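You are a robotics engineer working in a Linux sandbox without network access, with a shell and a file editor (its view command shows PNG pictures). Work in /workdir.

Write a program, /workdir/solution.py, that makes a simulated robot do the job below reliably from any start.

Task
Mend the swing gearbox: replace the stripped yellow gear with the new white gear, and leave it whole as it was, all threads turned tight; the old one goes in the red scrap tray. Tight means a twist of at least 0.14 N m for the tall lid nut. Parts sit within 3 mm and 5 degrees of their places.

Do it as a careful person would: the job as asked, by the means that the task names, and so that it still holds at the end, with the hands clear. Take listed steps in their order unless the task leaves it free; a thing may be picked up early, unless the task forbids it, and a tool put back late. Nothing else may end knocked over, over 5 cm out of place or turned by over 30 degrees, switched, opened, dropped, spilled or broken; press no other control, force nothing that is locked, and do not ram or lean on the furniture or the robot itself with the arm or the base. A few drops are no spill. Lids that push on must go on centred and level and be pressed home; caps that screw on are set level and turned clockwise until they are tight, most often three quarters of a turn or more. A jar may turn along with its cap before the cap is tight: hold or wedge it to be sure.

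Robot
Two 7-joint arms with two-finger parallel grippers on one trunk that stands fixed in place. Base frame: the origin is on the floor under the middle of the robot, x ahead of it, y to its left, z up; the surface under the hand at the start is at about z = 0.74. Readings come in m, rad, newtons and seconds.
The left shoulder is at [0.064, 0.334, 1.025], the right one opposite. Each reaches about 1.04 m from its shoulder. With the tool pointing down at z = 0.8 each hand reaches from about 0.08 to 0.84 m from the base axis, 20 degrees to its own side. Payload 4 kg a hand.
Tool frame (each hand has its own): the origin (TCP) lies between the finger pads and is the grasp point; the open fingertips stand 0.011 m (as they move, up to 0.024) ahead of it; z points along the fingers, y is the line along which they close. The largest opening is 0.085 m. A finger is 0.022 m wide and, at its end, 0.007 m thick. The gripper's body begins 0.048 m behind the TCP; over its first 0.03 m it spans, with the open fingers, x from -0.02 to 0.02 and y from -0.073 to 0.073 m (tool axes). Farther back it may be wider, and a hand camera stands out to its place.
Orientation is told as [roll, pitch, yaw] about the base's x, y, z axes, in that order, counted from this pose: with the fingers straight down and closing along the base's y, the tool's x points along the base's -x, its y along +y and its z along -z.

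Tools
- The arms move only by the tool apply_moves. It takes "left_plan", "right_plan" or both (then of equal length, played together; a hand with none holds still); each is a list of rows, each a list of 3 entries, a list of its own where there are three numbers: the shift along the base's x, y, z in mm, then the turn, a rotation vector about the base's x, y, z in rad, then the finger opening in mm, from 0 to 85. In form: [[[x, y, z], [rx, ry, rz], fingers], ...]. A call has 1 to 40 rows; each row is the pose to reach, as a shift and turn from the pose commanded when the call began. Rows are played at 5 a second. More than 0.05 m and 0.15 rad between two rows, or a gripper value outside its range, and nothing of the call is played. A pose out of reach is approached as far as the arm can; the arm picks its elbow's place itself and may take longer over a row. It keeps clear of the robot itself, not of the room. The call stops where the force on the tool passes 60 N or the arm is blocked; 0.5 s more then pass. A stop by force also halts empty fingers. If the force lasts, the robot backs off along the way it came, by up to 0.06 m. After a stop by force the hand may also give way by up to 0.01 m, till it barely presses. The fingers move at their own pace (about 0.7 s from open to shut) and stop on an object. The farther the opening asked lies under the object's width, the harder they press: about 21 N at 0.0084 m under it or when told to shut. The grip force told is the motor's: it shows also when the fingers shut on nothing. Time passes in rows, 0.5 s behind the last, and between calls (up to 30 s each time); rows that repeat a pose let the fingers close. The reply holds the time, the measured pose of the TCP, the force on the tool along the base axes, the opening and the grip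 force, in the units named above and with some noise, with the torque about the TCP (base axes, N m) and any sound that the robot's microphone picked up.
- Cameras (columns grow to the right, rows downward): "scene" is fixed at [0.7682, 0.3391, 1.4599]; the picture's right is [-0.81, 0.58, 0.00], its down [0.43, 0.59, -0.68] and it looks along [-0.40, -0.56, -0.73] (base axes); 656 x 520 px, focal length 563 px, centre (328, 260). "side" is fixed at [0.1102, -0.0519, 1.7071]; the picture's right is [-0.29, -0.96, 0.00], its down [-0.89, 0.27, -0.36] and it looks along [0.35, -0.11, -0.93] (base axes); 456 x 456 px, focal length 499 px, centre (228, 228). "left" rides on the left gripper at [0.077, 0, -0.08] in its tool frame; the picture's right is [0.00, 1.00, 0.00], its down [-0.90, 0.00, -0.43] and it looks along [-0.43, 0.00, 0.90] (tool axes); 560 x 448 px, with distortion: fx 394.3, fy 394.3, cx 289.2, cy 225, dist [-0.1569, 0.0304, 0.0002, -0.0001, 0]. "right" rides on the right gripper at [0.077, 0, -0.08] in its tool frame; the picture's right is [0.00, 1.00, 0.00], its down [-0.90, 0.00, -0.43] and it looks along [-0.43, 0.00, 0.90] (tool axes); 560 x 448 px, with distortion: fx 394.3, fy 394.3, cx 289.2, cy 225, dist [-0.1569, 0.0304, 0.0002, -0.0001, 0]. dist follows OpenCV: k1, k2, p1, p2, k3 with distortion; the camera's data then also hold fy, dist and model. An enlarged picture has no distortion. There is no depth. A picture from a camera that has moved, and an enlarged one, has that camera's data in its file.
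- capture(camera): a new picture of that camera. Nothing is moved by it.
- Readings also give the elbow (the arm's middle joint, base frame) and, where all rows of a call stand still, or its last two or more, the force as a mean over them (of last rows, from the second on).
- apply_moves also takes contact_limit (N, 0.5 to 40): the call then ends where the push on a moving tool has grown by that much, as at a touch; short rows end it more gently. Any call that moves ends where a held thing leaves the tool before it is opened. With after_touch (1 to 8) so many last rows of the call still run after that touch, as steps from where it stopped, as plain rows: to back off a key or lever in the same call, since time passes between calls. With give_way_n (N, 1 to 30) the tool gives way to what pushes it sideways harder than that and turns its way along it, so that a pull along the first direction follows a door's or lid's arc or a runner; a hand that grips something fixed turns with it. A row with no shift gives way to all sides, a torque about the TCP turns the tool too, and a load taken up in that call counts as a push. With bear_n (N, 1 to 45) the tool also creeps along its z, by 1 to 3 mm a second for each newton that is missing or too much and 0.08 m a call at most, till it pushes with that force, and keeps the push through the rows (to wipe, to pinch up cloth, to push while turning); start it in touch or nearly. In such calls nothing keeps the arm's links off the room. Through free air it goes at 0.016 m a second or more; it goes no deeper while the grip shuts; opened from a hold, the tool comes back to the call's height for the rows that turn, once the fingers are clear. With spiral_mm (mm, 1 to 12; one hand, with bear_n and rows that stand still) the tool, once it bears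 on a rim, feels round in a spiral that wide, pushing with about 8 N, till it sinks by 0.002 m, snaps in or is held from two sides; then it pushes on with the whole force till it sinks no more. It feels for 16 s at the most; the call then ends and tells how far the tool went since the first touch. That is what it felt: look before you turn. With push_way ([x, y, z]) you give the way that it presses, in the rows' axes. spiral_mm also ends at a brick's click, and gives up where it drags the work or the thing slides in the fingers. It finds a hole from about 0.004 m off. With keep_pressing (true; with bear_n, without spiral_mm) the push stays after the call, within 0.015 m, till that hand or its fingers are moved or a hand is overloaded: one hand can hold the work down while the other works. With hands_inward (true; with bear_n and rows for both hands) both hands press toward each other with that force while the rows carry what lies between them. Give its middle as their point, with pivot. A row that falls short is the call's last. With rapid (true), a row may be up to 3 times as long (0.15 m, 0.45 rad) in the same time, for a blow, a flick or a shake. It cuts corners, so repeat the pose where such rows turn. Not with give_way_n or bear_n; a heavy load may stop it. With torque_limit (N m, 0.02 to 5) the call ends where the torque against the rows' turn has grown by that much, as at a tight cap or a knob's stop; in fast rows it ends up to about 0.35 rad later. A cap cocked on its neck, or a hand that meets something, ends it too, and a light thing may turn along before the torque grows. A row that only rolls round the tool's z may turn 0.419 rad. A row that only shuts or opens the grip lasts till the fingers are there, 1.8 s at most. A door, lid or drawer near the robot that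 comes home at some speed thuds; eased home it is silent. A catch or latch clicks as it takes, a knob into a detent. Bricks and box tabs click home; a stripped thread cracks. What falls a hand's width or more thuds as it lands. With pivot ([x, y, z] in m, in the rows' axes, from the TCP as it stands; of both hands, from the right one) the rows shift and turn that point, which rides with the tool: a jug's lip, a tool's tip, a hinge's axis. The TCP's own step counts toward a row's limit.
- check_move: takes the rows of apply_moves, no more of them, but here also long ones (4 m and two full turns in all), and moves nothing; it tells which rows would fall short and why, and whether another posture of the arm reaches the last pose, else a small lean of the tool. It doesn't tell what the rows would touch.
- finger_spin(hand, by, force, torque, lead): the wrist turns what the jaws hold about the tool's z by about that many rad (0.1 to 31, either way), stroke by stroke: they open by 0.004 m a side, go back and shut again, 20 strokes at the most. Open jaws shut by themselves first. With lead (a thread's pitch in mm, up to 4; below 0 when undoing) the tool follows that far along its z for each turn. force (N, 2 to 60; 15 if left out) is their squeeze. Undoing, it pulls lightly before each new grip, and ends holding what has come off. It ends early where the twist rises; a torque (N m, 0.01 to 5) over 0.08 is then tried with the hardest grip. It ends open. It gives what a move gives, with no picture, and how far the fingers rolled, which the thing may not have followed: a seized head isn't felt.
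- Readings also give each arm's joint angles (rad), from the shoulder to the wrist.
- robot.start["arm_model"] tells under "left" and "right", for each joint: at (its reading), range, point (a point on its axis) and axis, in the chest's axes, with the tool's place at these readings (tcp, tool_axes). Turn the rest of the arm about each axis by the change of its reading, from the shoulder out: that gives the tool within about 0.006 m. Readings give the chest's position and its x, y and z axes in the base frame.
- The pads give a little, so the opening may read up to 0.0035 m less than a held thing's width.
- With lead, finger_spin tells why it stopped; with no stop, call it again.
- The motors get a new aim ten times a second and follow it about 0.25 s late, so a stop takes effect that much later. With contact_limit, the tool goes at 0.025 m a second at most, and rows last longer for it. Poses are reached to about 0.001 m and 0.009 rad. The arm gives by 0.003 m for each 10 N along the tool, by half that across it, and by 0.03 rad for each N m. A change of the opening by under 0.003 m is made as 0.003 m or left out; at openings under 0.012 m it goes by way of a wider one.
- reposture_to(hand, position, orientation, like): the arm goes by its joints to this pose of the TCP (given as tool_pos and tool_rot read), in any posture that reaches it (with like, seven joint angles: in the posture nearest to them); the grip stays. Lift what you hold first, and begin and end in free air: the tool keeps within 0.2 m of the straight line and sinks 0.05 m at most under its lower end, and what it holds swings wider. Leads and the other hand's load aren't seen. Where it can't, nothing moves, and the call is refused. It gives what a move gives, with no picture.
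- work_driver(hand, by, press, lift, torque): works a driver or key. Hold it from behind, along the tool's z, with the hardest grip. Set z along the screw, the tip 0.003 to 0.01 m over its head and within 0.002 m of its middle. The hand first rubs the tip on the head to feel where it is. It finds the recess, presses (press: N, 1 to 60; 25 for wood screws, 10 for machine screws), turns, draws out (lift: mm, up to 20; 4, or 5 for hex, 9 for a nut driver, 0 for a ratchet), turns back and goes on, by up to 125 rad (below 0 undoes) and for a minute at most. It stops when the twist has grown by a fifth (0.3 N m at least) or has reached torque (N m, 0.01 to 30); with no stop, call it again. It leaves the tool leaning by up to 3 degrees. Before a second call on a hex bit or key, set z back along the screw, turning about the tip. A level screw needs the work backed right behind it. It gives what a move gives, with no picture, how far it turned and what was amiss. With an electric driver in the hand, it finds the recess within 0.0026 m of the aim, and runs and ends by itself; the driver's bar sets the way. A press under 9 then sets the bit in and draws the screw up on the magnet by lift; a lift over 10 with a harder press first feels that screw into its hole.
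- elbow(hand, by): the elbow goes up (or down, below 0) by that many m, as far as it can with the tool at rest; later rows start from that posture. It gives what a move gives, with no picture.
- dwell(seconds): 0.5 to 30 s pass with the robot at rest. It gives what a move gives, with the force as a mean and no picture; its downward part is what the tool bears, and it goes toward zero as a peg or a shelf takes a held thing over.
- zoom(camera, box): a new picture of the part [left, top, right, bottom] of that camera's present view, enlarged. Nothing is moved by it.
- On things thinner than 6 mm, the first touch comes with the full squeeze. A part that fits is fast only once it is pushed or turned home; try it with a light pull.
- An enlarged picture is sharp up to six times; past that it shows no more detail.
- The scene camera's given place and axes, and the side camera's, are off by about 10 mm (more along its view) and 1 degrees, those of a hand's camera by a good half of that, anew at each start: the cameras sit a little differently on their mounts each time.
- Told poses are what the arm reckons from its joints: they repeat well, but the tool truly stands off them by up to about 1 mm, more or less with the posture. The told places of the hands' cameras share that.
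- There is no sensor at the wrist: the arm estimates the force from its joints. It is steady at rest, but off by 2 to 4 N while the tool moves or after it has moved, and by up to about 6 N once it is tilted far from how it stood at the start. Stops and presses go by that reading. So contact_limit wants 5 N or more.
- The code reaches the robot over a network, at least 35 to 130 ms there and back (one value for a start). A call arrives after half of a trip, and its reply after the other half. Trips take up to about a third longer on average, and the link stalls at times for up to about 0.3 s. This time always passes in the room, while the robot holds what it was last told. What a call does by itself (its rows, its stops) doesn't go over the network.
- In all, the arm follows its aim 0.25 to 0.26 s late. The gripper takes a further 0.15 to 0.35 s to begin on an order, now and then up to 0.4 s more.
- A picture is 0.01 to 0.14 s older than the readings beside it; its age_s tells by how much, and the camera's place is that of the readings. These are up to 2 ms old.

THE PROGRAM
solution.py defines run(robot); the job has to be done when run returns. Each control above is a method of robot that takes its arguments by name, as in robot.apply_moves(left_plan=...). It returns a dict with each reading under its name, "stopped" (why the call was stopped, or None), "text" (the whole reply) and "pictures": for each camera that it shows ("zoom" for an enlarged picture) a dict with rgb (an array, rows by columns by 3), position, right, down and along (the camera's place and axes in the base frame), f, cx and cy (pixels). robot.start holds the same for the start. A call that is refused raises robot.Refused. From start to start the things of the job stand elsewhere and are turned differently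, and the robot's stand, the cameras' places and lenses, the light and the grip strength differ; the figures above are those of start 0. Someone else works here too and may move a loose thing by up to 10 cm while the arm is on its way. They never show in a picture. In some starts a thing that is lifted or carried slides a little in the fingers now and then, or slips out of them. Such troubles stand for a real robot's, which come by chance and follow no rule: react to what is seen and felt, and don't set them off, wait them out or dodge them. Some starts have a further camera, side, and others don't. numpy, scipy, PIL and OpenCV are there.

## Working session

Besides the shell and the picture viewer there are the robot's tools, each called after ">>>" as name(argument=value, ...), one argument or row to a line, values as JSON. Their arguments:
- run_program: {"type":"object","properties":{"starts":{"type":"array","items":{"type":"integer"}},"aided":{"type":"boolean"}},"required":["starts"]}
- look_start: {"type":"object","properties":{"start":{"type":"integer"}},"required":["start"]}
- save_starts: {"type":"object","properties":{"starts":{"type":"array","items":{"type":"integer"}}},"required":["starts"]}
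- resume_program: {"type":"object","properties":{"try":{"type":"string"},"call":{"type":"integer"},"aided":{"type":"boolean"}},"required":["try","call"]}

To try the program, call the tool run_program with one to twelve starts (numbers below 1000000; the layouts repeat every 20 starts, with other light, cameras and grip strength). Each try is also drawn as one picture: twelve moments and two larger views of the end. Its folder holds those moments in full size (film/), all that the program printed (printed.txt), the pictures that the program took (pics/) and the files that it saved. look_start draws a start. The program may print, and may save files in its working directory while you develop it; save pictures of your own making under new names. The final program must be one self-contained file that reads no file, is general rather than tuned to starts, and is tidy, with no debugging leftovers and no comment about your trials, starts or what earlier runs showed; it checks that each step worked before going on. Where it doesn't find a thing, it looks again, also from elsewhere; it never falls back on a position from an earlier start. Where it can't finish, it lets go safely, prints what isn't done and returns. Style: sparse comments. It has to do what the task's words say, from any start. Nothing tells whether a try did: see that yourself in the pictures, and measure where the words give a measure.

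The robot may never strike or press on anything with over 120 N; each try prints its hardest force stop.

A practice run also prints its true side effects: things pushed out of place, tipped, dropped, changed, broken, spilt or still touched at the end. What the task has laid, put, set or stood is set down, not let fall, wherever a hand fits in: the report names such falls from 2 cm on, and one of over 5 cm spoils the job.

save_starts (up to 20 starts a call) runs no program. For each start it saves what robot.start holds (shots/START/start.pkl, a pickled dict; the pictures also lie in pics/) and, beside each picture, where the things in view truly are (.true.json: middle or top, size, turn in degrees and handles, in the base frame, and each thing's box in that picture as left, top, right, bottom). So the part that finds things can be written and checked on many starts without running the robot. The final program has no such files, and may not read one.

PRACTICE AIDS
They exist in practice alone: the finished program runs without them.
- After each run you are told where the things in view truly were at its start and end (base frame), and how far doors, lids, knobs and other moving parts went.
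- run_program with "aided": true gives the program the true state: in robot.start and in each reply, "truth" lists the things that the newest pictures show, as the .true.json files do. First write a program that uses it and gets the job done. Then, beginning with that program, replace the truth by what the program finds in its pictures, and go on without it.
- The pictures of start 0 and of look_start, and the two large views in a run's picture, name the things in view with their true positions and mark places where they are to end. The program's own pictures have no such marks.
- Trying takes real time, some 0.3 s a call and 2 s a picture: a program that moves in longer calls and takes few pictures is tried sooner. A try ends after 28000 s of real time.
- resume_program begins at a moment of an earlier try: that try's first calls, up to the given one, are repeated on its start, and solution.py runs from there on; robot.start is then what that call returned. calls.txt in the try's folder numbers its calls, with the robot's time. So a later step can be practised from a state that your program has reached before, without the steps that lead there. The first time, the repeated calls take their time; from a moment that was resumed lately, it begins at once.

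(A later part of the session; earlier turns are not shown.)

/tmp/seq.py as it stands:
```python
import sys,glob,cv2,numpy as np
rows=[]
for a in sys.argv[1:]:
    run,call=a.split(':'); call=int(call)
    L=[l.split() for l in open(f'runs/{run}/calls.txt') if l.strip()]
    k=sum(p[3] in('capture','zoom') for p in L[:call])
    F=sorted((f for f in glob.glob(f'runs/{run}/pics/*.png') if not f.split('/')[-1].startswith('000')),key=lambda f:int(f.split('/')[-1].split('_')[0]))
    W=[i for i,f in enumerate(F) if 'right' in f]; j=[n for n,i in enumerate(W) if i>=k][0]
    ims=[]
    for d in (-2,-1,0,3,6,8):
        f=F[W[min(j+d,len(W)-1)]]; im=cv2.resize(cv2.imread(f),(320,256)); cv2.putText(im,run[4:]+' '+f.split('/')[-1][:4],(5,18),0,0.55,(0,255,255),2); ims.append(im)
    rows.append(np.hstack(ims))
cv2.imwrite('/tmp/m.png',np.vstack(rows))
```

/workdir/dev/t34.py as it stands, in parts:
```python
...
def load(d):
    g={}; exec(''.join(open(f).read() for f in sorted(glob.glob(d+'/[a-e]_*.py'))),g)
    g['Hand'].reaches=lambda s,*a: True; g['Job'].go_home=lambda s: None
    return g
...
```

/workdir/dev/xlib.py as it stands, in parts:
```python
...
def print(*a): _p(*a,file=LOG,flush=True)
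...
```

>>> run_program(
  starts=[96,97,98,99,120,122,123,125,126,128,161,164],
)

```text
start 96: the program ran to its end; ended at 1221 s after 557 calls; force stops 0; side effects: none; picture: runs/047_start96/film.png
truly, at the start (base frame, m): new white gear middle [0.405, 0.055, 0.762], turned -49.0 degrees; gearbox lid middle [0.39, -0.157, 0.816], turned -90.0 degrees; tall lid nut middle [0.39, -0.108, 0.822], turned -90.0 degrees; tall lid nut middle [0.39, -0.206, 0.822], turned -90.0 degrees; blue swing knob middle [0.39, -0.15, 0.851], turned -90.0 degrees; scrap top [0.413, -0.321, 0.744], turned -108.0 degrees; gearbox leaflet middle [0.65, -0.065, 0.873], turned -90.0 degrees; table fan motor middle [0.439, -0.147, 0.795], turned -90.0 degrees; red scrap tray middle [0.413, -0.321, 0.754], turned -108.0 degrees; gearbox parts board middle [0.359, 0.085, 0.75], turned -102.0 degrees
truly, at the end (base frame, m): new white gear middle [0.39, -0.15, 0.802], turned -41.0 degrees; gearbox lid middle [0.39, -0.157, 0.816], turned -90.0 degrees; tall lid nut middle [0.39, -0.108, 0.822], turned -8.0 degrees; tall lid nut middle [0.39, -0.206, 0.822], turned -14.0 degrees; blue swing knob middle [0.39, -0.15, 0.851], turned -68.0 degrees; stripped yellow gear middle [0.413, -0.321, 0.754], turned 9.0 degrees; scrap top [0.413, -0.321, 0.744], turned -108.0 degrees; table fan motor middle [0.439, -0.147, 0.795], turned -90.0 degrees; gearbox leaflet middle [0.65, -0.065, 0.873], turned -90.0 degrees; red scrap tray middle [0.413, -0.321, 0.754], turned -108.0 degrees; gearbox parts board middle [0.36, 0.085, 0.75], turned -102.0 degrees; red work shorts middle [0.437, 0.395, 0.767], its own corners (two of the hem, then the upper outer ends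) [[0.48, 0.357, 0.741], [0.475, 0.484, 0.741], [0.478, 0.425, 0.753], [0.526, 0.395, 0.741]], the middle of its top edge [0.461, 0.536, 0.774], 24% lying open
The gearbox is mended and the old gear is in the tray.

start 97: the program ran to its end; ended at 1104 s after 477 calls; force stops 0; side effects: none; picture: runs/047_start97/film.png
truly, at the start (base frame, m): new white gear middle [0.369, 0.039, 0.756], turned 90.0 degrees; gearbox lid middle [0.39, -0.157, 0.816], turned -90.0 degrees; tall lid nut middle [0.39, -0.108, 0.822], turned -90.0 degrees; tall lid nut middle [0.39, -0.206, 0.822], turned -90.0 degrees; blue swing knob middle [0.39, -0.15, 0.851], turned -90.0 degrees; scrap top [0.494, -0.312, 0.744], turned -108.0 degrees; gearbox parts board middle [0.453, 0.099, 0.75], turned -102.0 degrees; table fan motor middle [0.439, -0.147, 0.795], turned -90.0 degrees; red scrap tray middle [0.494, -0.312, 0.754], turned -108.0 degrees
truly, at the end (base frame, m): new white gear middle [0.39, -0.15, 0.802], turned 8.0 degrees; gearbox lid middle [0.389, -0.157, 0.817], turned -90.0 degrees; tall lid nut middle [0.39, -0.108, 0.822], turned 16.0 degrees; tall lid nut middle [0.39, -0.206, 0.822], turned 44.0 degrees; blue swing knob middle [0.39, -0.15, 0.851], turned -90.0 degrees; stripped yellow gear middle [0.496, -0.311, 0.754], turned 9.0 degrees; scrap top [0.494, -0.312, 0.744], turned -108.0 degrees; table fan motor middle [0.439, -0.147, 0.795], turned -90.0 degrees; red scrap tray middle [0.494, -0.312, 0.754], turned -108.0 degrees; gearbox parts board middle [0.453, 0.099, 0.75], turned -102.0 degrees; gearbox leaflet middle [0.747, -0.138, 0.873], turned -94.0 degrees; red work shorts middle [0.437, 0.395, 0.767], its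 own corners (two of the hem, then the upper outer ends) [[0.48, 0.357, 0.741], [0.475, 0.484, 0.741], [0.478, 0.425, 0.753], [0.526, 0.395, 0.741]], the middle of its top edge [0.461, 0.536, 0.774], 24% lying open
The gearbox is mended and the old gear is in the tray.

start 98: the program ran to its end; ended at 1058 s after 454 calls; force stops 0; side effects: none; picture: runs/047_start98/film.png
truly, at the start (base frame, m): new white gear middle [0.277, 0.098, 0.757], turned -152.0 degrees; gearbox lid middle [0.39, -0.157, 0.816], turned -90.0 degrees; tall lid nut middle [0.39, -0.108, 0.822], turned -90.0 degrees; tall lid nut middle [0.39, -0.206, 0.822], turned -90.0 degrees; blue swing knob middle [0.39, -0.15, 0.851], turned -90.0 degrees; scrap top [0.393, -0.339, 0.744], turned -93.0 degrees; table fan motor middle [0.439, -0.147, 0.795], turned -90.0 degrees; gearbox parts board middle [0.382, 0.1, 0.75], turned -93.0 degrees; red scrap tray middle [0.393, -0.339, 0.754], turned -93.0 degrees; gearbox leaflet middle [0.661, -0.129, 0.873], turned -96.0 degrees
truly, at the end (base frame, m): new white gear middle [0.39, -0.15, 0.802], turned -156.0 degrees; gearbox lid middle [0.39, -0.157, 0.816], turned -90.0 degrees; tall lid nut middle [0.39, -0.108, 0.822], turned 2.0 degrees; tall lid nut middle [0.39, -0.206, 0.822], turned -65.0 degrees; blue swing knob middle [0.39, -0.15, 0.851], turned -90.0 degrees; stripped yellow gear middle [0.393, -0.338, 0.754], turned 8.0 degrees; scrap top [0.393, -0.339, 0.744], turned -93.0 degrees; table fan motor middle [0.439, -0.147, 0.795], turned -90.0 degrees; gearbox leaflet middle [0.661, -0.129, 0.873], turned -96.0 degrees; red scrap tray middle [0.393, -0.339, 0.754], turned -93.0 degrees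; gearbox parts board middle [0.381, 0.1, 0.75], turned -93.0 degrees; red work shorts middle [0.437, 0.395, 0.767], its own corners (two of the hem, then the upper outer ends) [[0.48, 0.357, 0.741], [0.475, 0.484, 0.741], [0.478, 0.425, 0.753], [0.526, 0.395, 0.741]], the middle of its top edge [0.461, 0.536, 0.774], 24% lying open
The gearbox is mended and the old gear is in the tray.

start 99: the program ran to its end; ended at 1011 s after 474 calls; force stops 0; side effects: none; picture: runs/047_start99/film.png
truly, at the start (base frame, m): new white gear middle [0.286, 0.13, 0.762], turned -124.0 degrees; gearbox lid middle [0.39, -0.157, 0.816], turned -90.0 degrees; tall lid nut middle [0.39, -0.108, 0.822], turned -90.0 degrees; tall lid nut middle [0.39, -0.206, 0.822], turned -90.0 degrees; blue swing knob middle [0.39, -0.15, 0.851], turned -90.0 degrees; scrap top [0.294, -0.329, 0.744], turned -100.0 degrees; gearbox leaflet middle [0.692, -0.181, 0.873], turned -94.0 degrees; table fan motor middle [0.439, -0.147, 0.795], turned -90.0 degrees; gearbox parts board middle [0.356, 0.07, 0.75], turned -121.0 degrees; red scrap tray middle [0.294, -0.329, 0.754], turned -100.0 degrees
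truly, at the end (base frame, m): new white gear middle [0.39, -0.15, 0.802], turned -122.0 degrees; gearbox lid middle [0.39, -0.156, 0.816], turned -90.0 degrees; tall lid nut middle [0.39, -0.108, 0.822], turned 16.0 degrees; tall lid nut middle [0.389, -0.206, 0.822], turned 14.0 degrees; blue swing knob middle [0.39, -0.15, 0.851], turned -90.0 degrees; stripped yellow gear middle [0.326, -0.334, 0.754], turned 19.0 degrees; scrap top [0.294, -0.329, 0.744], turned -100.0 degrees; table fan motor middle [0.439, -0.147, 0.795], turned -90.0 degrees; gearbox parts board middle [0.355, 0.07, 0.75], turned -121.0 degrees; gearbox leaflet middle [0.692, -0.181, 0.873], turned -94.0 degrees; red scrap tray middle [0.294, -0.329, 0.754], turned -100.0 degrees; red work shorts middle [0.437, 0.395, 0.767], its own corners (two of the hem, then the upper outer ends) [[0.48, 0.357, 0.741], [0.475, 0.484, 0.741], [0.478, 0.425, 0.753], [0.526, 0.395, 0.741]], the middle of its top edge [0.461, 0.536, 0.774], 24% lying open
The gearbox is mended and the old gear is in the tray.

start 120: the program ran to its end; ended at 1133 s after 542 calls; force stops 0; side effects: none; picture: runs/047_start120/film.png
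truly, at the start (base frame, m): new white gear middle [0.273, -0.125, 0.75], turned -86.0 degrees; gearbox lid middle [0.39, -0.157, 0.816], turned -90.0 degrees; tall lid nut middle [0.39, -0.108, 0.822], turned -90.0 degrees; tall lid nut middle [0.39, -0.206, 0.822], turned -90.0 degrees; blue swing knob middle [0.39, -0.15, 0.851], turned -90.0 degrees; scrap top [0.413, -0.335, 0.744], turned -109.0 degrees; gearbox leaflet middle [0.683, -0.017, 0.873], turned -89.0 degrees; table fan motor middle [0.439, -0.147, 0.795], turned -90.0 degrees; red scrap tray middle [0.413, -0.335, 0.754], turned -109.0 degrees; gearbox parts board middle [0.355, 0.035, 0.75], turned -90.0 degrees
truly, at the end (base frame, m): new white gear middle [0.39, -0.15, 0.802], turned -90.0 degrees; gearbox lid middle [0.389, -0.157, 0.817], turned -90.0 degrees; tall lid nut middle [0.39, -0.108, 0.822], turned -26.0 degrees; tall lid nut middle [0.389, -0.206, 0.822], turned 58.0 degrees; blue swing knob middle [0.39, -0.15, 0.851], turned -73.0 degrees; stripped yellow gear middle [0.414, -0.335, 0.754], turned 8.0 degrees; scrap top [0.413, -0.335, 0.744], turned -109.0 degrees; table fan motor middle [0.439, -0.147, 0.795], turned -90.0 degrees; gearbox parts board middle [0.355, 0.035, 0.75], turned -90.0 degrees; red scrap tray middle [0.413, -0.335, 0.754], turned -109.0 degrees; gearbox leaflet middle [0.683, -0.017, 0.873], turned -89.0 degrees; red work shorts middle [0.437, 0.395, 0.767], its own corners (two of the hem, then the upper outer ends) [[0.48, 0.357, 0.741], [0.475, 0.484, 0.741], [0.478, 0.425, 0.753], [0.526, 0.395, 0.741]], the middle of its top edge [0.461, 0.536, 0.774], 24% lying open
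The gearbox is mended and the old gear is in the tray.

start 122: the program ran to its end; ended at 1048 s after 481 calls; force stops 0; side effects: none; picture: runs/047_start122/film.png
truly, at the start (base frame, m): new white gear middle [0.347, 0.011, 0.757], turned 45.0 degrees; gearbox lid middle [0.39, -0.157, 0.816], turned -90.0 degrees; tall lid nut middle [0.39, -0.108, 0.822], turned -90.0 degrees; tall lid nut middle [0.39, -0.206, 0.822], turned -90.0 degrees; blue swing knob middle [0.39, -0.15, 0.851], turned -90.0 degrees; scrap top [0.383, -0.32, 0.744], turned -95.0 degrees; gearbox leaflet middle [0.676, -0.033, 0.873], turned -89.0 degrees; table fan motor middle [0.439, -0.147, 0.795], turned -90.0 degrees; red scrap tray middle [0.383, -0.32, 0.754], turned -95.0 degrees; gearbox parts board middle [0.444, 0.066, 0.75], turned -80.0 degrees
truly, at the end (base frame, m): new white gear middle [0.39, -0.15, 0.802], turned -58.0 degrees; gearbox lid middle [0.39, -0.157, 0.816], turned -90.0 degrees; tall lid nut middle [0.39, -0.108, 0.822], turned 15.0 degrees; tall lid nut middle [0.39, -0.206, 0.822], turned 15.0 degrees; blue swing knob middle [0.39, -0.15, 0.851], turned -90.0 degrees; stripped yellow gear middle [0.385, -0.32, 0.754], turned 5.0 degrees; scrap top [0.383, -0.32, 0.744], turned -95.0 degrees; table fan motor middle [0.439, -0.147, 0.795], turned -90.0 degrees; red scrap tray middle [0.383, -0.32, 0.754], turned -95.0 degrees; gearbox parts board middle [0.444, 0.066, 0.75], turned -80.0 degrees; gearbox leaflet middle [0.676, -0.033, 0.873], turned -89.0 degrees; red work shorts middle [0.437, 0.395, 0.767], its own corners (two of the hem, then the upper outer ends) [[0.48, 0.357, 0.741], [0.475, 0.484, 0.741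], [0.477, 0.425, 0.753], [0.526, 0.395, 0.741]], the middle of its top edge [0.461, 0.536, 0.774], 24% lying open
The gearbox is mended and the old gear is in the tray.

start 123: the program ran to its end; ended at 971 s after 430 calls; force stops 0; side effects: none; picture: runs/047_start123/film.png
truly, at the start (base frame, m): new white gear middle [0.332, 0.106, 0.758], turned 44.0 degrees; gearbox lid middle [0.39, -0.157, 0.816], turned -90.0 degrees; tall lid nut middle [0.39, -0.108, 0.822], turned -90.0 degrees; tall lid nut middle [0.39, -0.206, 0.822], turned -90.0 degrees; blue swing knob middle [0.39, -0.15, 0.851], turned -90.0 degrees; scrap top [0.344, -0.333, 0.744], turned -116.0 degrees; table fan motor middle [0.439, -0.147, 0.795], turned -90.0 degrees; gearbox parts board middle [0.422, 0.052, 0.75], turned -113.0 degrees; red scrap tray middle [0.344, -0.333, 0.754], turned -116.0 degrees; gearbox leaflet middle [0.718, -0.091, 0.873], turned -83.0 degrees
truly, at the end (base frame, m): new white gear middle [0.39, -0.15, 0.802], turned 9.0 degrees; gearbox lid middle [0.39, -0.157, 0.816], turned -90.0 degrees; tall lid nut middle [0.39, -0.108, 0.822], turned -6.0 degrees; tall lid nut middle [0.39, -0.206, 0.822], turned -7.0 degrees; blue swing knob middle [0.39, -0.15, 0.851], turned -90.0 degrees; stripped yellow gear middle [0.347, -0.335, 0.754], turned 1.0 degrees; scrap top [0.344, -0.333, 0.744], turned -116.0 degrees; table fan motor middle [0.439, -0.147, 0.795], turned -90.0 degrees; gearbox parts board middle [0.42, 0.055, 0.75], turned -114.0 degrees; red scrap tray middle [0.344, -0.333, 0.754], turned -116.0 degrees; gearbox leaflet middle [0.718, -0.091, 0.873], turned -83.0 degrees; red work shorts middle [0.437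, 0.395, 0.767], its own corners (two of the hem, then the upper outer ends) [[0.48, 0.357, 0.741], [0.475, 0.484, 0.741], [0.478, 0.425, 0.753], [0.526, 0.395, 0.741]], the middle of its top edge [0.461, 0.536, 0.774], 24% lying open
The gearbox is mended and the old gear is in the tray.

start 125: the program ran to its end; ended at 1469 s after 667 calls; force stops 0; side effects: none; picture: runs/047_start125/film.png
truly, at the start (base frame, m): new white gear middle [0.259, -0.259, 0.75], turned -43.0 degrees; gearbox lid middle [0.39, -0.257, 0.816], turned -90.0 degrees; tall lid nut middle [0.39, -0.208, 0.822], turned -90.0 degrees; tall lid nut middle [0.39, -0.306, 0.822], turned -90.0 degrees; blue swing knob middle [0.39, -0.25, 0.851], turned -90.0 degrees; scrap top [0.308, -0.426, 0.744], turned -70.0 degrees; red scrap tray middle [0.308, -0.426, 0.754], turned -70.0 degrees; gearbox leaflet middle [0.675, -0.164, 0.873], turned -89.0 degrees; table fan motor middle [0.439, -0.247, 0.795], turned -90.0 degrees; gearbox parts board middle [0.355, -0.065, 0.75], turned -90.0 degrees
truly, at the end (base frame, m): new white gear middle [0.39, -0.25, 0.802], turned -25.0 degrees; gearbox lid middle [0.39, -0.257, 0.816], turned -90.0 degrees; tall lid nut middle [0.39, -0.208, 0.822], turned -16.0 degrees; tall lid nut middle [0.39, -0.306, 0.822], turned -11.0 degrees; blue swing knob middle [0.39, -0.25, 0.851], turned -91.0 degrees; stripped yellow gear middle [0.324, -0.421, 0.754], turned -2.0 degrees; scrap top [0.308, -0.426, 0.744], turned -70.0 degrees; table fan motor middle [0.439, -0.247, 0.795], turned -90.0 degrees; gearbox parts board middle [0.352, -0.065, 0.75], turned -89.0 degrees; gearbox leaflet middle [0.675, -0.164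, 0.873], turned -89.0 degrees; red scrap tray middle [0.308, -0.426, 0.754], turned -70.0 degrees; red work shorts middle [0.437, 0.295, 0.767], its own corners (two of the hem, then the upper outer ends) [[0.48, 0.257, 0.741], [0.475, 0.384, 0.741], [0.478, 0.325, 0.753], [0.526, 0.295, 0.741]], the middle of its top edge [0.461, 0.436, 0.774], 24% lying open
The gearbox is mended and the old gear is in the tray.

start 126: the program ran to its end; ended at 1021 s after 475 calls; force stops 0; side effects: none; picture: runs/047_start126/film.png
truly, at the start (base frame, m): new white gear middle [0.296, 0.022, 0.762], turned -97.0 degrees; gearbox lid middle [0.39, -0.157, 0.816], turned -90.0 degrees; tall lid nut middle [0.39, -0.108, 0.822], turned -90.0 degrees; tall lid nut middle [0.39, -0.206, 0.822], turned -90.0 degrees; blue swing knob middle [0.39, -0.15, 0.851], turned -90.0 degrees; scrap top [0.301, -0.34, 0.744], turned -80.0 degrees; table fan motor middle [0.439, -0.147, 0.795], turned -90.0 degrees; gearbox parts board middle [0.333, 0.065, 0.75], turned -106.0 degrees; red scrap tray middle [0.301, -0.34, 0.754], turned -80.0 degrees; gearbox leaflet middle [0.741, -0.083, 0.873], turned -82.0 degrees
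truly, at the end (base frame, m): new white gear middle [0.39, -0.15, 0.802], turned -110.0 degrees; gearbox lid middle [0.39, -0.158, 0.817], turned -90.0 degrees; tall lid nut middle [0.39, -0.108, 0.822], turned 32.0 degrees; tall lid nut middle [0.39, -0.206, 0.822], turned -13.0 degrees; blue swing knob middle [0.39, -0.15, 0.851], turned -90.0 degrees; stripped yellow gear middle [0.333, -0.334, 0.754], turned 12.0 degrees; scrap top [0.301, -0.34, 0.744], turned -80.0 degrees; table fan motor middle [0.439, -0.147, 0.795], turned -90.0 degrees; gearbox parts board middle [0.333, 0.065, 0.75], turned -106.0 degrees; red scrap tray middle [0.301, -0.34, 0.754], turned -80.0 degrees; gearbox leaflet middle [0.741, -0.083, 0.873], turned -82.0 degrees; red work shorts middle [0.437, 0.395, 0.767], its own corners (two of the hem, then the upper outer ends) [[0.48, 0.357, 0.741], [0.475, 0.484, 0.741], [0.477, 0.425, 0.753], [0.526, 0.395, 0.741]], the middle of its top edge [0.461, 0.536, 0.774], 24% lying open
The gearbox is mended and the old gear is in the tray.

start 128: the program ran to its end; ended at 1021 s after 426 calls; force stops 0; side effects: none; picture: runs/047_start128/film.png
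truly, at the start (base frame, m): new white gear middle [0.565, 0.09, 0.762], turned -43.0 degrees; gearbox lid middle [0.39, -0.157, 0.816], turned -90.0 degrees; tall lid nut middle [0.39, -0.108, 0.822], turned -90.0 degrees; tall lid nut middle [0.39, -0.206, 0.822], turned -90.0 degrees; blue swing knob middle [0.39, -0.15, 0.851], turned -90.0 degrees; scrap top [0.439, -0.316, 0.744], turned -79.0 degrees; gearbox parts board middle [0.464, 0.077, 0.75], turned -59.0 degrees; table fan motor middle [0.439, -0.147, 0.795], turned -90.0 degrees; red scrap tray middle [0.439, -0.316, 0.754], turned -79.0 degrees; gearbox leaflet middle [0.723, -0.125, 0.873], turned -93.0 degrees
truly, at the end (base frame, m): new white gear middle [0.39, -0.15, 0.802], turned -139.0 degrees; gearbox lid middle [0.39, -0.157, 0.816], turned -90.0 degrees; tall lid nut middle [0.39, -0.108, 0.822], turned -7.0 degrees; tall lid nut middle [0.39, -0.206, 0.822], turned -86.0 degrees; blue swing knob middle [0.39, -0.15, 0.851], turned -90.0 degrees; stripped yellow gear middle [0.436, -0.316, 0.754], turned 6.0 degrees; scrap top [0.439, -0.316, 0.744], turned -79.0 degrees; table fan motor middle [0.439, -0.147, 0.795], turned -90.0 degrees; red scrap tray middle [0.439, -0.316, 0.754], turned -79.0 degrees; gearbox parts board middle [0.464, 0.077, 0.75], turned -59.0 degrees; gearbox leaflet middle [0.723, -0.125, 0.873], turned -93.0 degrees; red work shorts middle [0.437, 0.395, 0.767], its own corners (two of the hem, then the upper outer ends) [[0.48, 0.357, 0.741], [0.475, 0.484, 0.741], [0.478, 0.425, 0.753], [0.526, 0.395, 0.741]], the middle of its top edge [0.461, 0.536, 0.774], 24% lying open
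The gearbox is mended and the old gear is in the tray.

start 161: the program ran to its end; ended at 1287 s after 617 calls; force stops 0; side effects: none; picture: runs/047_start161/film.png
truly, at the start (base frame, m): new white gear middle [0.489, 0.003, 0.757], turned 14.0 degrees; gearbox lid middle [0.39, -0.157, 0.816], turned -90.0 degrees; tall lid nut middle [0.39, -0.108, 0.822], turned -90.0 degrees; tall lid nut middle [0.39, -0.206, 0.822], turned -90.0 degrees; blue swing knob middle [0.39, -0.15, 0.851], turned -90.0 degrees; scrap top [0.461, -0.374, 0.744], turned -56.0 degrees; gearbox parts board middle [0.445, 0.107, 0.75], turned -115.0 degrees; table fan motor middle [0.439, -0.147, 0.795], turned -90.0 degrees; red scrap tray middle [0.461, -0.374, 0.754], turned -56.0 degrees
truly, at the end (base frame, m): new white gear middle [0.39, -0.151, 0.802], turned -122.0 degrees; gearbox lid middle [0.39, -0.157, 0.816], turned -90.0 degrees; tall lid nut middle [0.39, -0.109, 0.822], turned -87.0 degrees; tall lid nut middle [0.39, -0.207, 0.822], turned -86.0 degrees; blue swing knob middle [0.39, -0.151, 0.851], turned -90.0 degrees; stripped yellow gear middle [0.461, -0.374, 0.754], turned 95.0 degrees; scrap top [0.461, -0.374, 0.744], turned -56.0 degrees; table fan motor middle [0.439, -0.147, 0.795], turned -90.0 degrees; gearbox parts board middle [0.445, 0.107, 0.75], turned -115.0 degrees; red scrap tray middle [0.461, -0.374, 0.754], turned -56.0 degrees; gearbox leaflet middle [0.725, -0.201, 0.873], turned -90.0 degrees; red work shorts middle [0.437, 0.395, 0.767], its own corners (two of the hem, then the upper outer ends) [[0.48, 0.357, 0.741], [0.475, 0.484, 0.741], [0.478, 0.425, 0.753], [0.526, 0.395, 0.741]], the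 middle of its top edge [0.461, 0.536, 0.774], 24% lying open
The gearbox is mended and the old gear is in the tray.

start 164: the program ran to its end; ended at 1041 s after 460 calls; force stops 0; side effects: none; picture: runs/047_start164/film.png
truly, at the start (base frame, m): new white gear middle [0.251, 0.055, 0.757], turned 151.0 degrees; gearbox lid middle [0.39, -0.157, 0.816], turned -90.0 degrees; tall lid nut middle [0.39, -0.108, 0.822], turned -90.0 degrees; tall lid nut middle [0.39, -0.206, 0.822], turned -90.0 degrees; blue swing knob middle [0.39, -0.15, 0.851], turned -90.0 degrees; scrap top [0.349, -0.318, 0.744], turned -117.0 degrees; gearbox parts board middle [0.36, 0.067, 0.75], turned -102.0 degrees; table fan motor middle [0.439, -0.147, 0.795], turned -90.0 degrees; red scrap tray middle [0.349, -0.318, 0.754], turned -117.0 degrees
truly, at the end (base frame, m): new white gear middle [0.39, -0.15, 0.802], turned 110.0 degrees; gearbox lid middle [0.391, -0.157, 0.816], turned -90.0 degrees; tall lid nut middle [0.39, -0.108, 0.822], turned -4.0 degrees; tall lid nut middle [0.39, -0.206, 0.822], turned 0.0 degrees; blue swing knob middle [0.39, -0.15, 0.851], turned -106.0 degrees; stripped yellow gear middle [0.349, -0.319, 0.754], turned 0.0 degrees; scrap top [0.349, -0.318, 0.744], turned -117.0 degrees; table fan motor middle [0.439, -0.147, 0.795], turned -90.0 degrees; red scrap tray middle [0.349, -0.318, 0.754], turned -117.0 degrees; gearbox parts board middle [0.36, 0.068, 0.75], turned -102.0 degrees; gearbox leaflet middle [0.71, -0.158, 0.873], turned -92.0 degrees; red work shorts middle [0.437, 0.395, 0.767], its own corners (two of the hem, then the upper outer ends) [[0.48, 0.357, 0.741], [0.475, 0.484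, 0.741], [0.477, 0.425, 0.753], [0.526, 0.395, 0.741]], the middle of its top edge [0.461, 0.536, 0.774], 24% lying open
The gearbox is mended and the old gear is in the tray.
```

```bash
cd /workdir; cat > /tmp/chk.py <<'E'
import glob,json,cv2,numpy as np,re
runs=['045_start84']+[f'047_start{s}' for s in (96,97,98,99,120,122,123,125,126,128,161,164)]
num=lambda f:int(f.split('/')[-1].split('_')[0])
tiles=[]
for r in runs:
    L=[l.split() for l in open(f'runs/{r}/calls.txt') if l.strip()]
    k=''.join({'apply_moves':'m','capture':'c','zoom':'z','reposture_to':'R','finger_spin':'F','check_move':'k'}.get(p[3],'?') for p in L)
    print(r,len(k),'spins',k.count('F'),'searches',[(m.start(),m.group().count('c')) for m in re.finditer(r'(?:(?:m*R)?m+cz+){3,}',k) if m.group().count('c')>=4 and m.start()>45])
    Z=sorted(glob.glob(f'runs/{r}/pics/*_zoom.png'),key=num)
    gy=-0.25 if '125' in r else -0.15
    # zooms onto the gearbox from the side at which gear, spring and lid are set
    on=[]
    for f in Z:
        p=json.load(open(f[:-4]+'.json')); e=np.array(p['position'])
        if abs(e[0]-0.39)<0.012 and abs(e[1]-(gy-0.08))<0.016 and e[2]<0.99: on.append(f)
    row=[]
    for f in on[-3:-1]+Z[-1:]:
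        im=cv2.resize(cv2.imread(f),(210,168)); cv2.putText(im,r[9:]+':'+str(num(f)),(3,14),0,0.45,(0,255,255),1); row.append(im)
    tiles.append(np.hstack(row))
while len(tiles)%3: tiles.append(np.zeros_like(tiles[0]))
cv2.imwrite('/tmp/m.png',np.vstack([np.hstack(tiles[i:i+3]) for i in range(0,len(tiles),3)]))
E
python3 /tmp/chk.py
```

```text
045_start84 645 spins 6 searches [(62, 4), (131, 10), (180, 4), (308, 20), (394, 4)]
047_start96 557 spins 6 searches [(51, 8), (250, 9), (291, 8), (493, 10)]
047_start97 477 spins 6 searches [(98, 4)]
047_start98 454 spins 6 searches [(53, 5), (79, 4)]
047_start99 474 spins 6 searches [(51, 4), (89, 4), (224, 6)]
047_start120 542 spins 6 searches [(61, 11), (138, 4), (231, 7), (368, 7)]
047_start122 481 spins 6 searches [(56, 5), (105, 4)]
047_start123 430 spins 6 searches [(54, 4)]
047_start125 667 spins 6 searches [(66, 42), (362, 4), (455, 7)]
047_start126 475 spins 6 searches [(51, 4), (359, 10)]
047_start128 426 spins 6 searches [(51, 4)]
047_start161 617 spins 6 searches [(51, 4), (170, 10), (275, 7), (435, 7), (473, 10), (516, 4)]
047_start164 460 spins 6 searches [(62, 4), (226, 4)]
```

View /tmp/m.png

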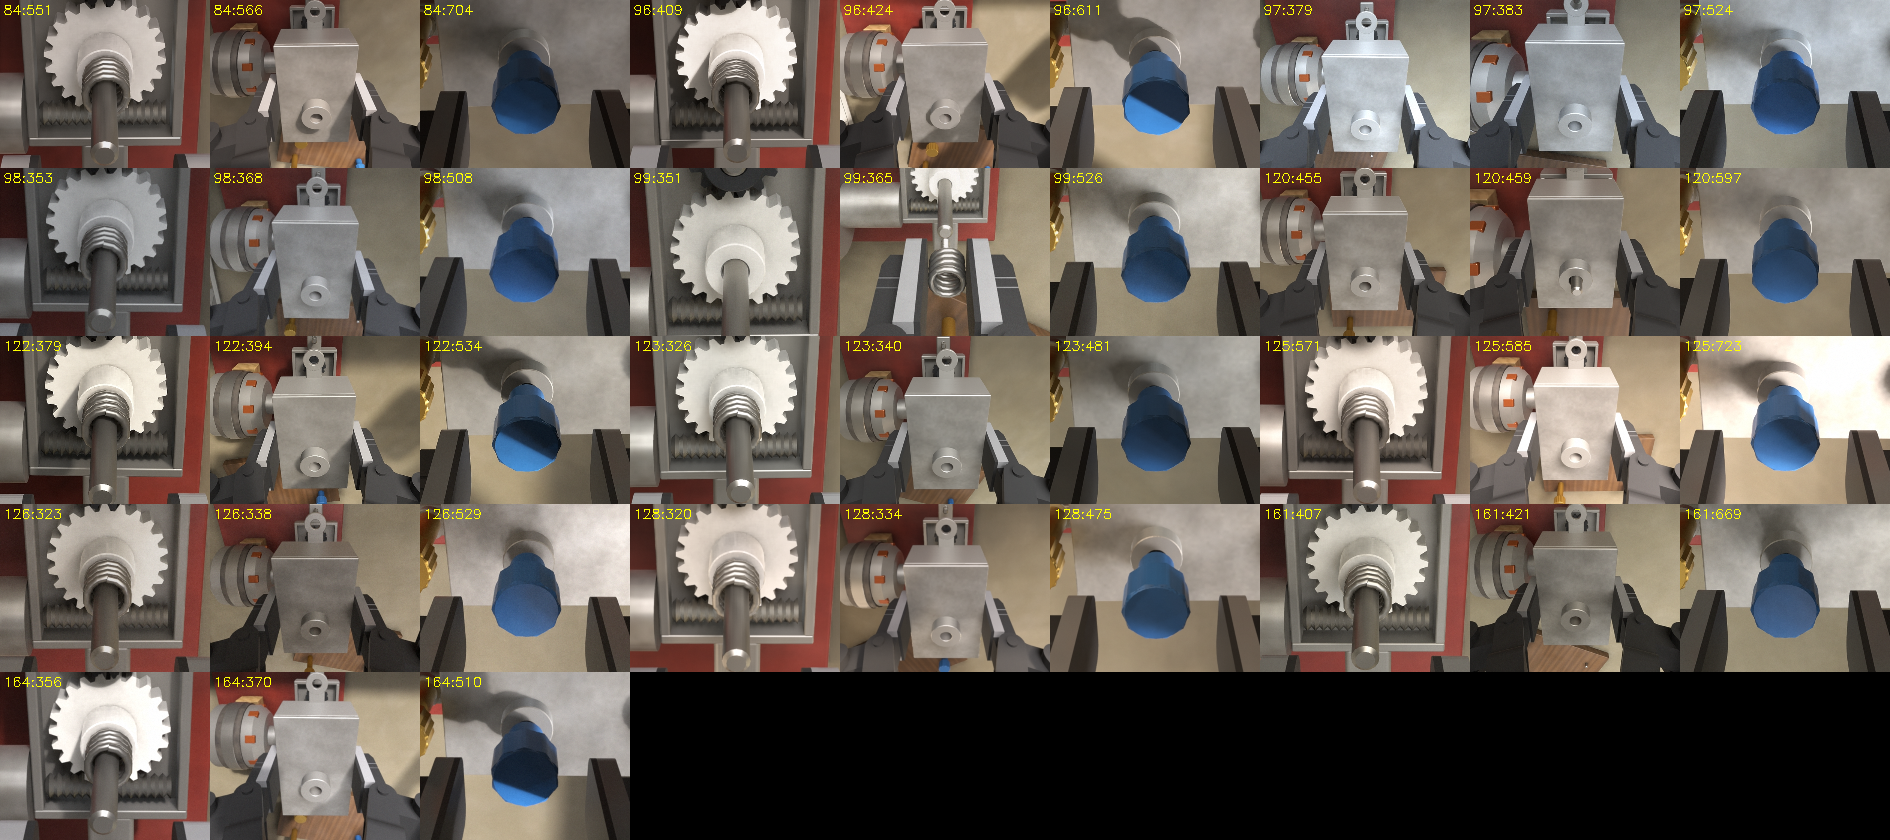

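```bash
cd /workdir; python3 - <<'E'
import glob,cv2,numpy as np
num=lambda f:int(f.split('/')[-1].split('_')[0])
row=[]
for r,a,b in (('047_start97',355,379),('047_start99',366,385),('047_start120',432,455)):
    F=[f for f in sorted(glob.glob(f'runs/{r}/pics/*_zoom.png'),key=num) if a<=num(f)<b][:3]
    for f in F:
        im=cv2.resize(cv2.imread(f),(210,168)); cv2.putText(im,r[9:]+':'+str(num(f)),(3,14),0,0.45,(0,255,255),1); row.append(im)
cv2.imwrite('/tmp/s.png',np.hstack(row))
E
sed -i 's/(320,256)/(240,192)/; s/for d in (-2,-1,0,3,6,8)/for d in (-2,-1,0,1,3,5,7,9)/; s/0,0.55/0,0.45/' /tmp/seq.py
python3 /tmp/seq.py 045_start84:131 045_start84:308 047_start96:51 047_start96:250 047_start96:291 047_start96:493 047_start99:224 047_start120:61; cp /tmp/m.png /tmp/m1.png
python3 /tmp/seq.py 047_start120:231 047_start120:368 047_start125:66 047_start125:455 047_start126:359 047_start161:170 047_start161:275 047_start161:435 047_start161:473
```

```text
(no output)
```

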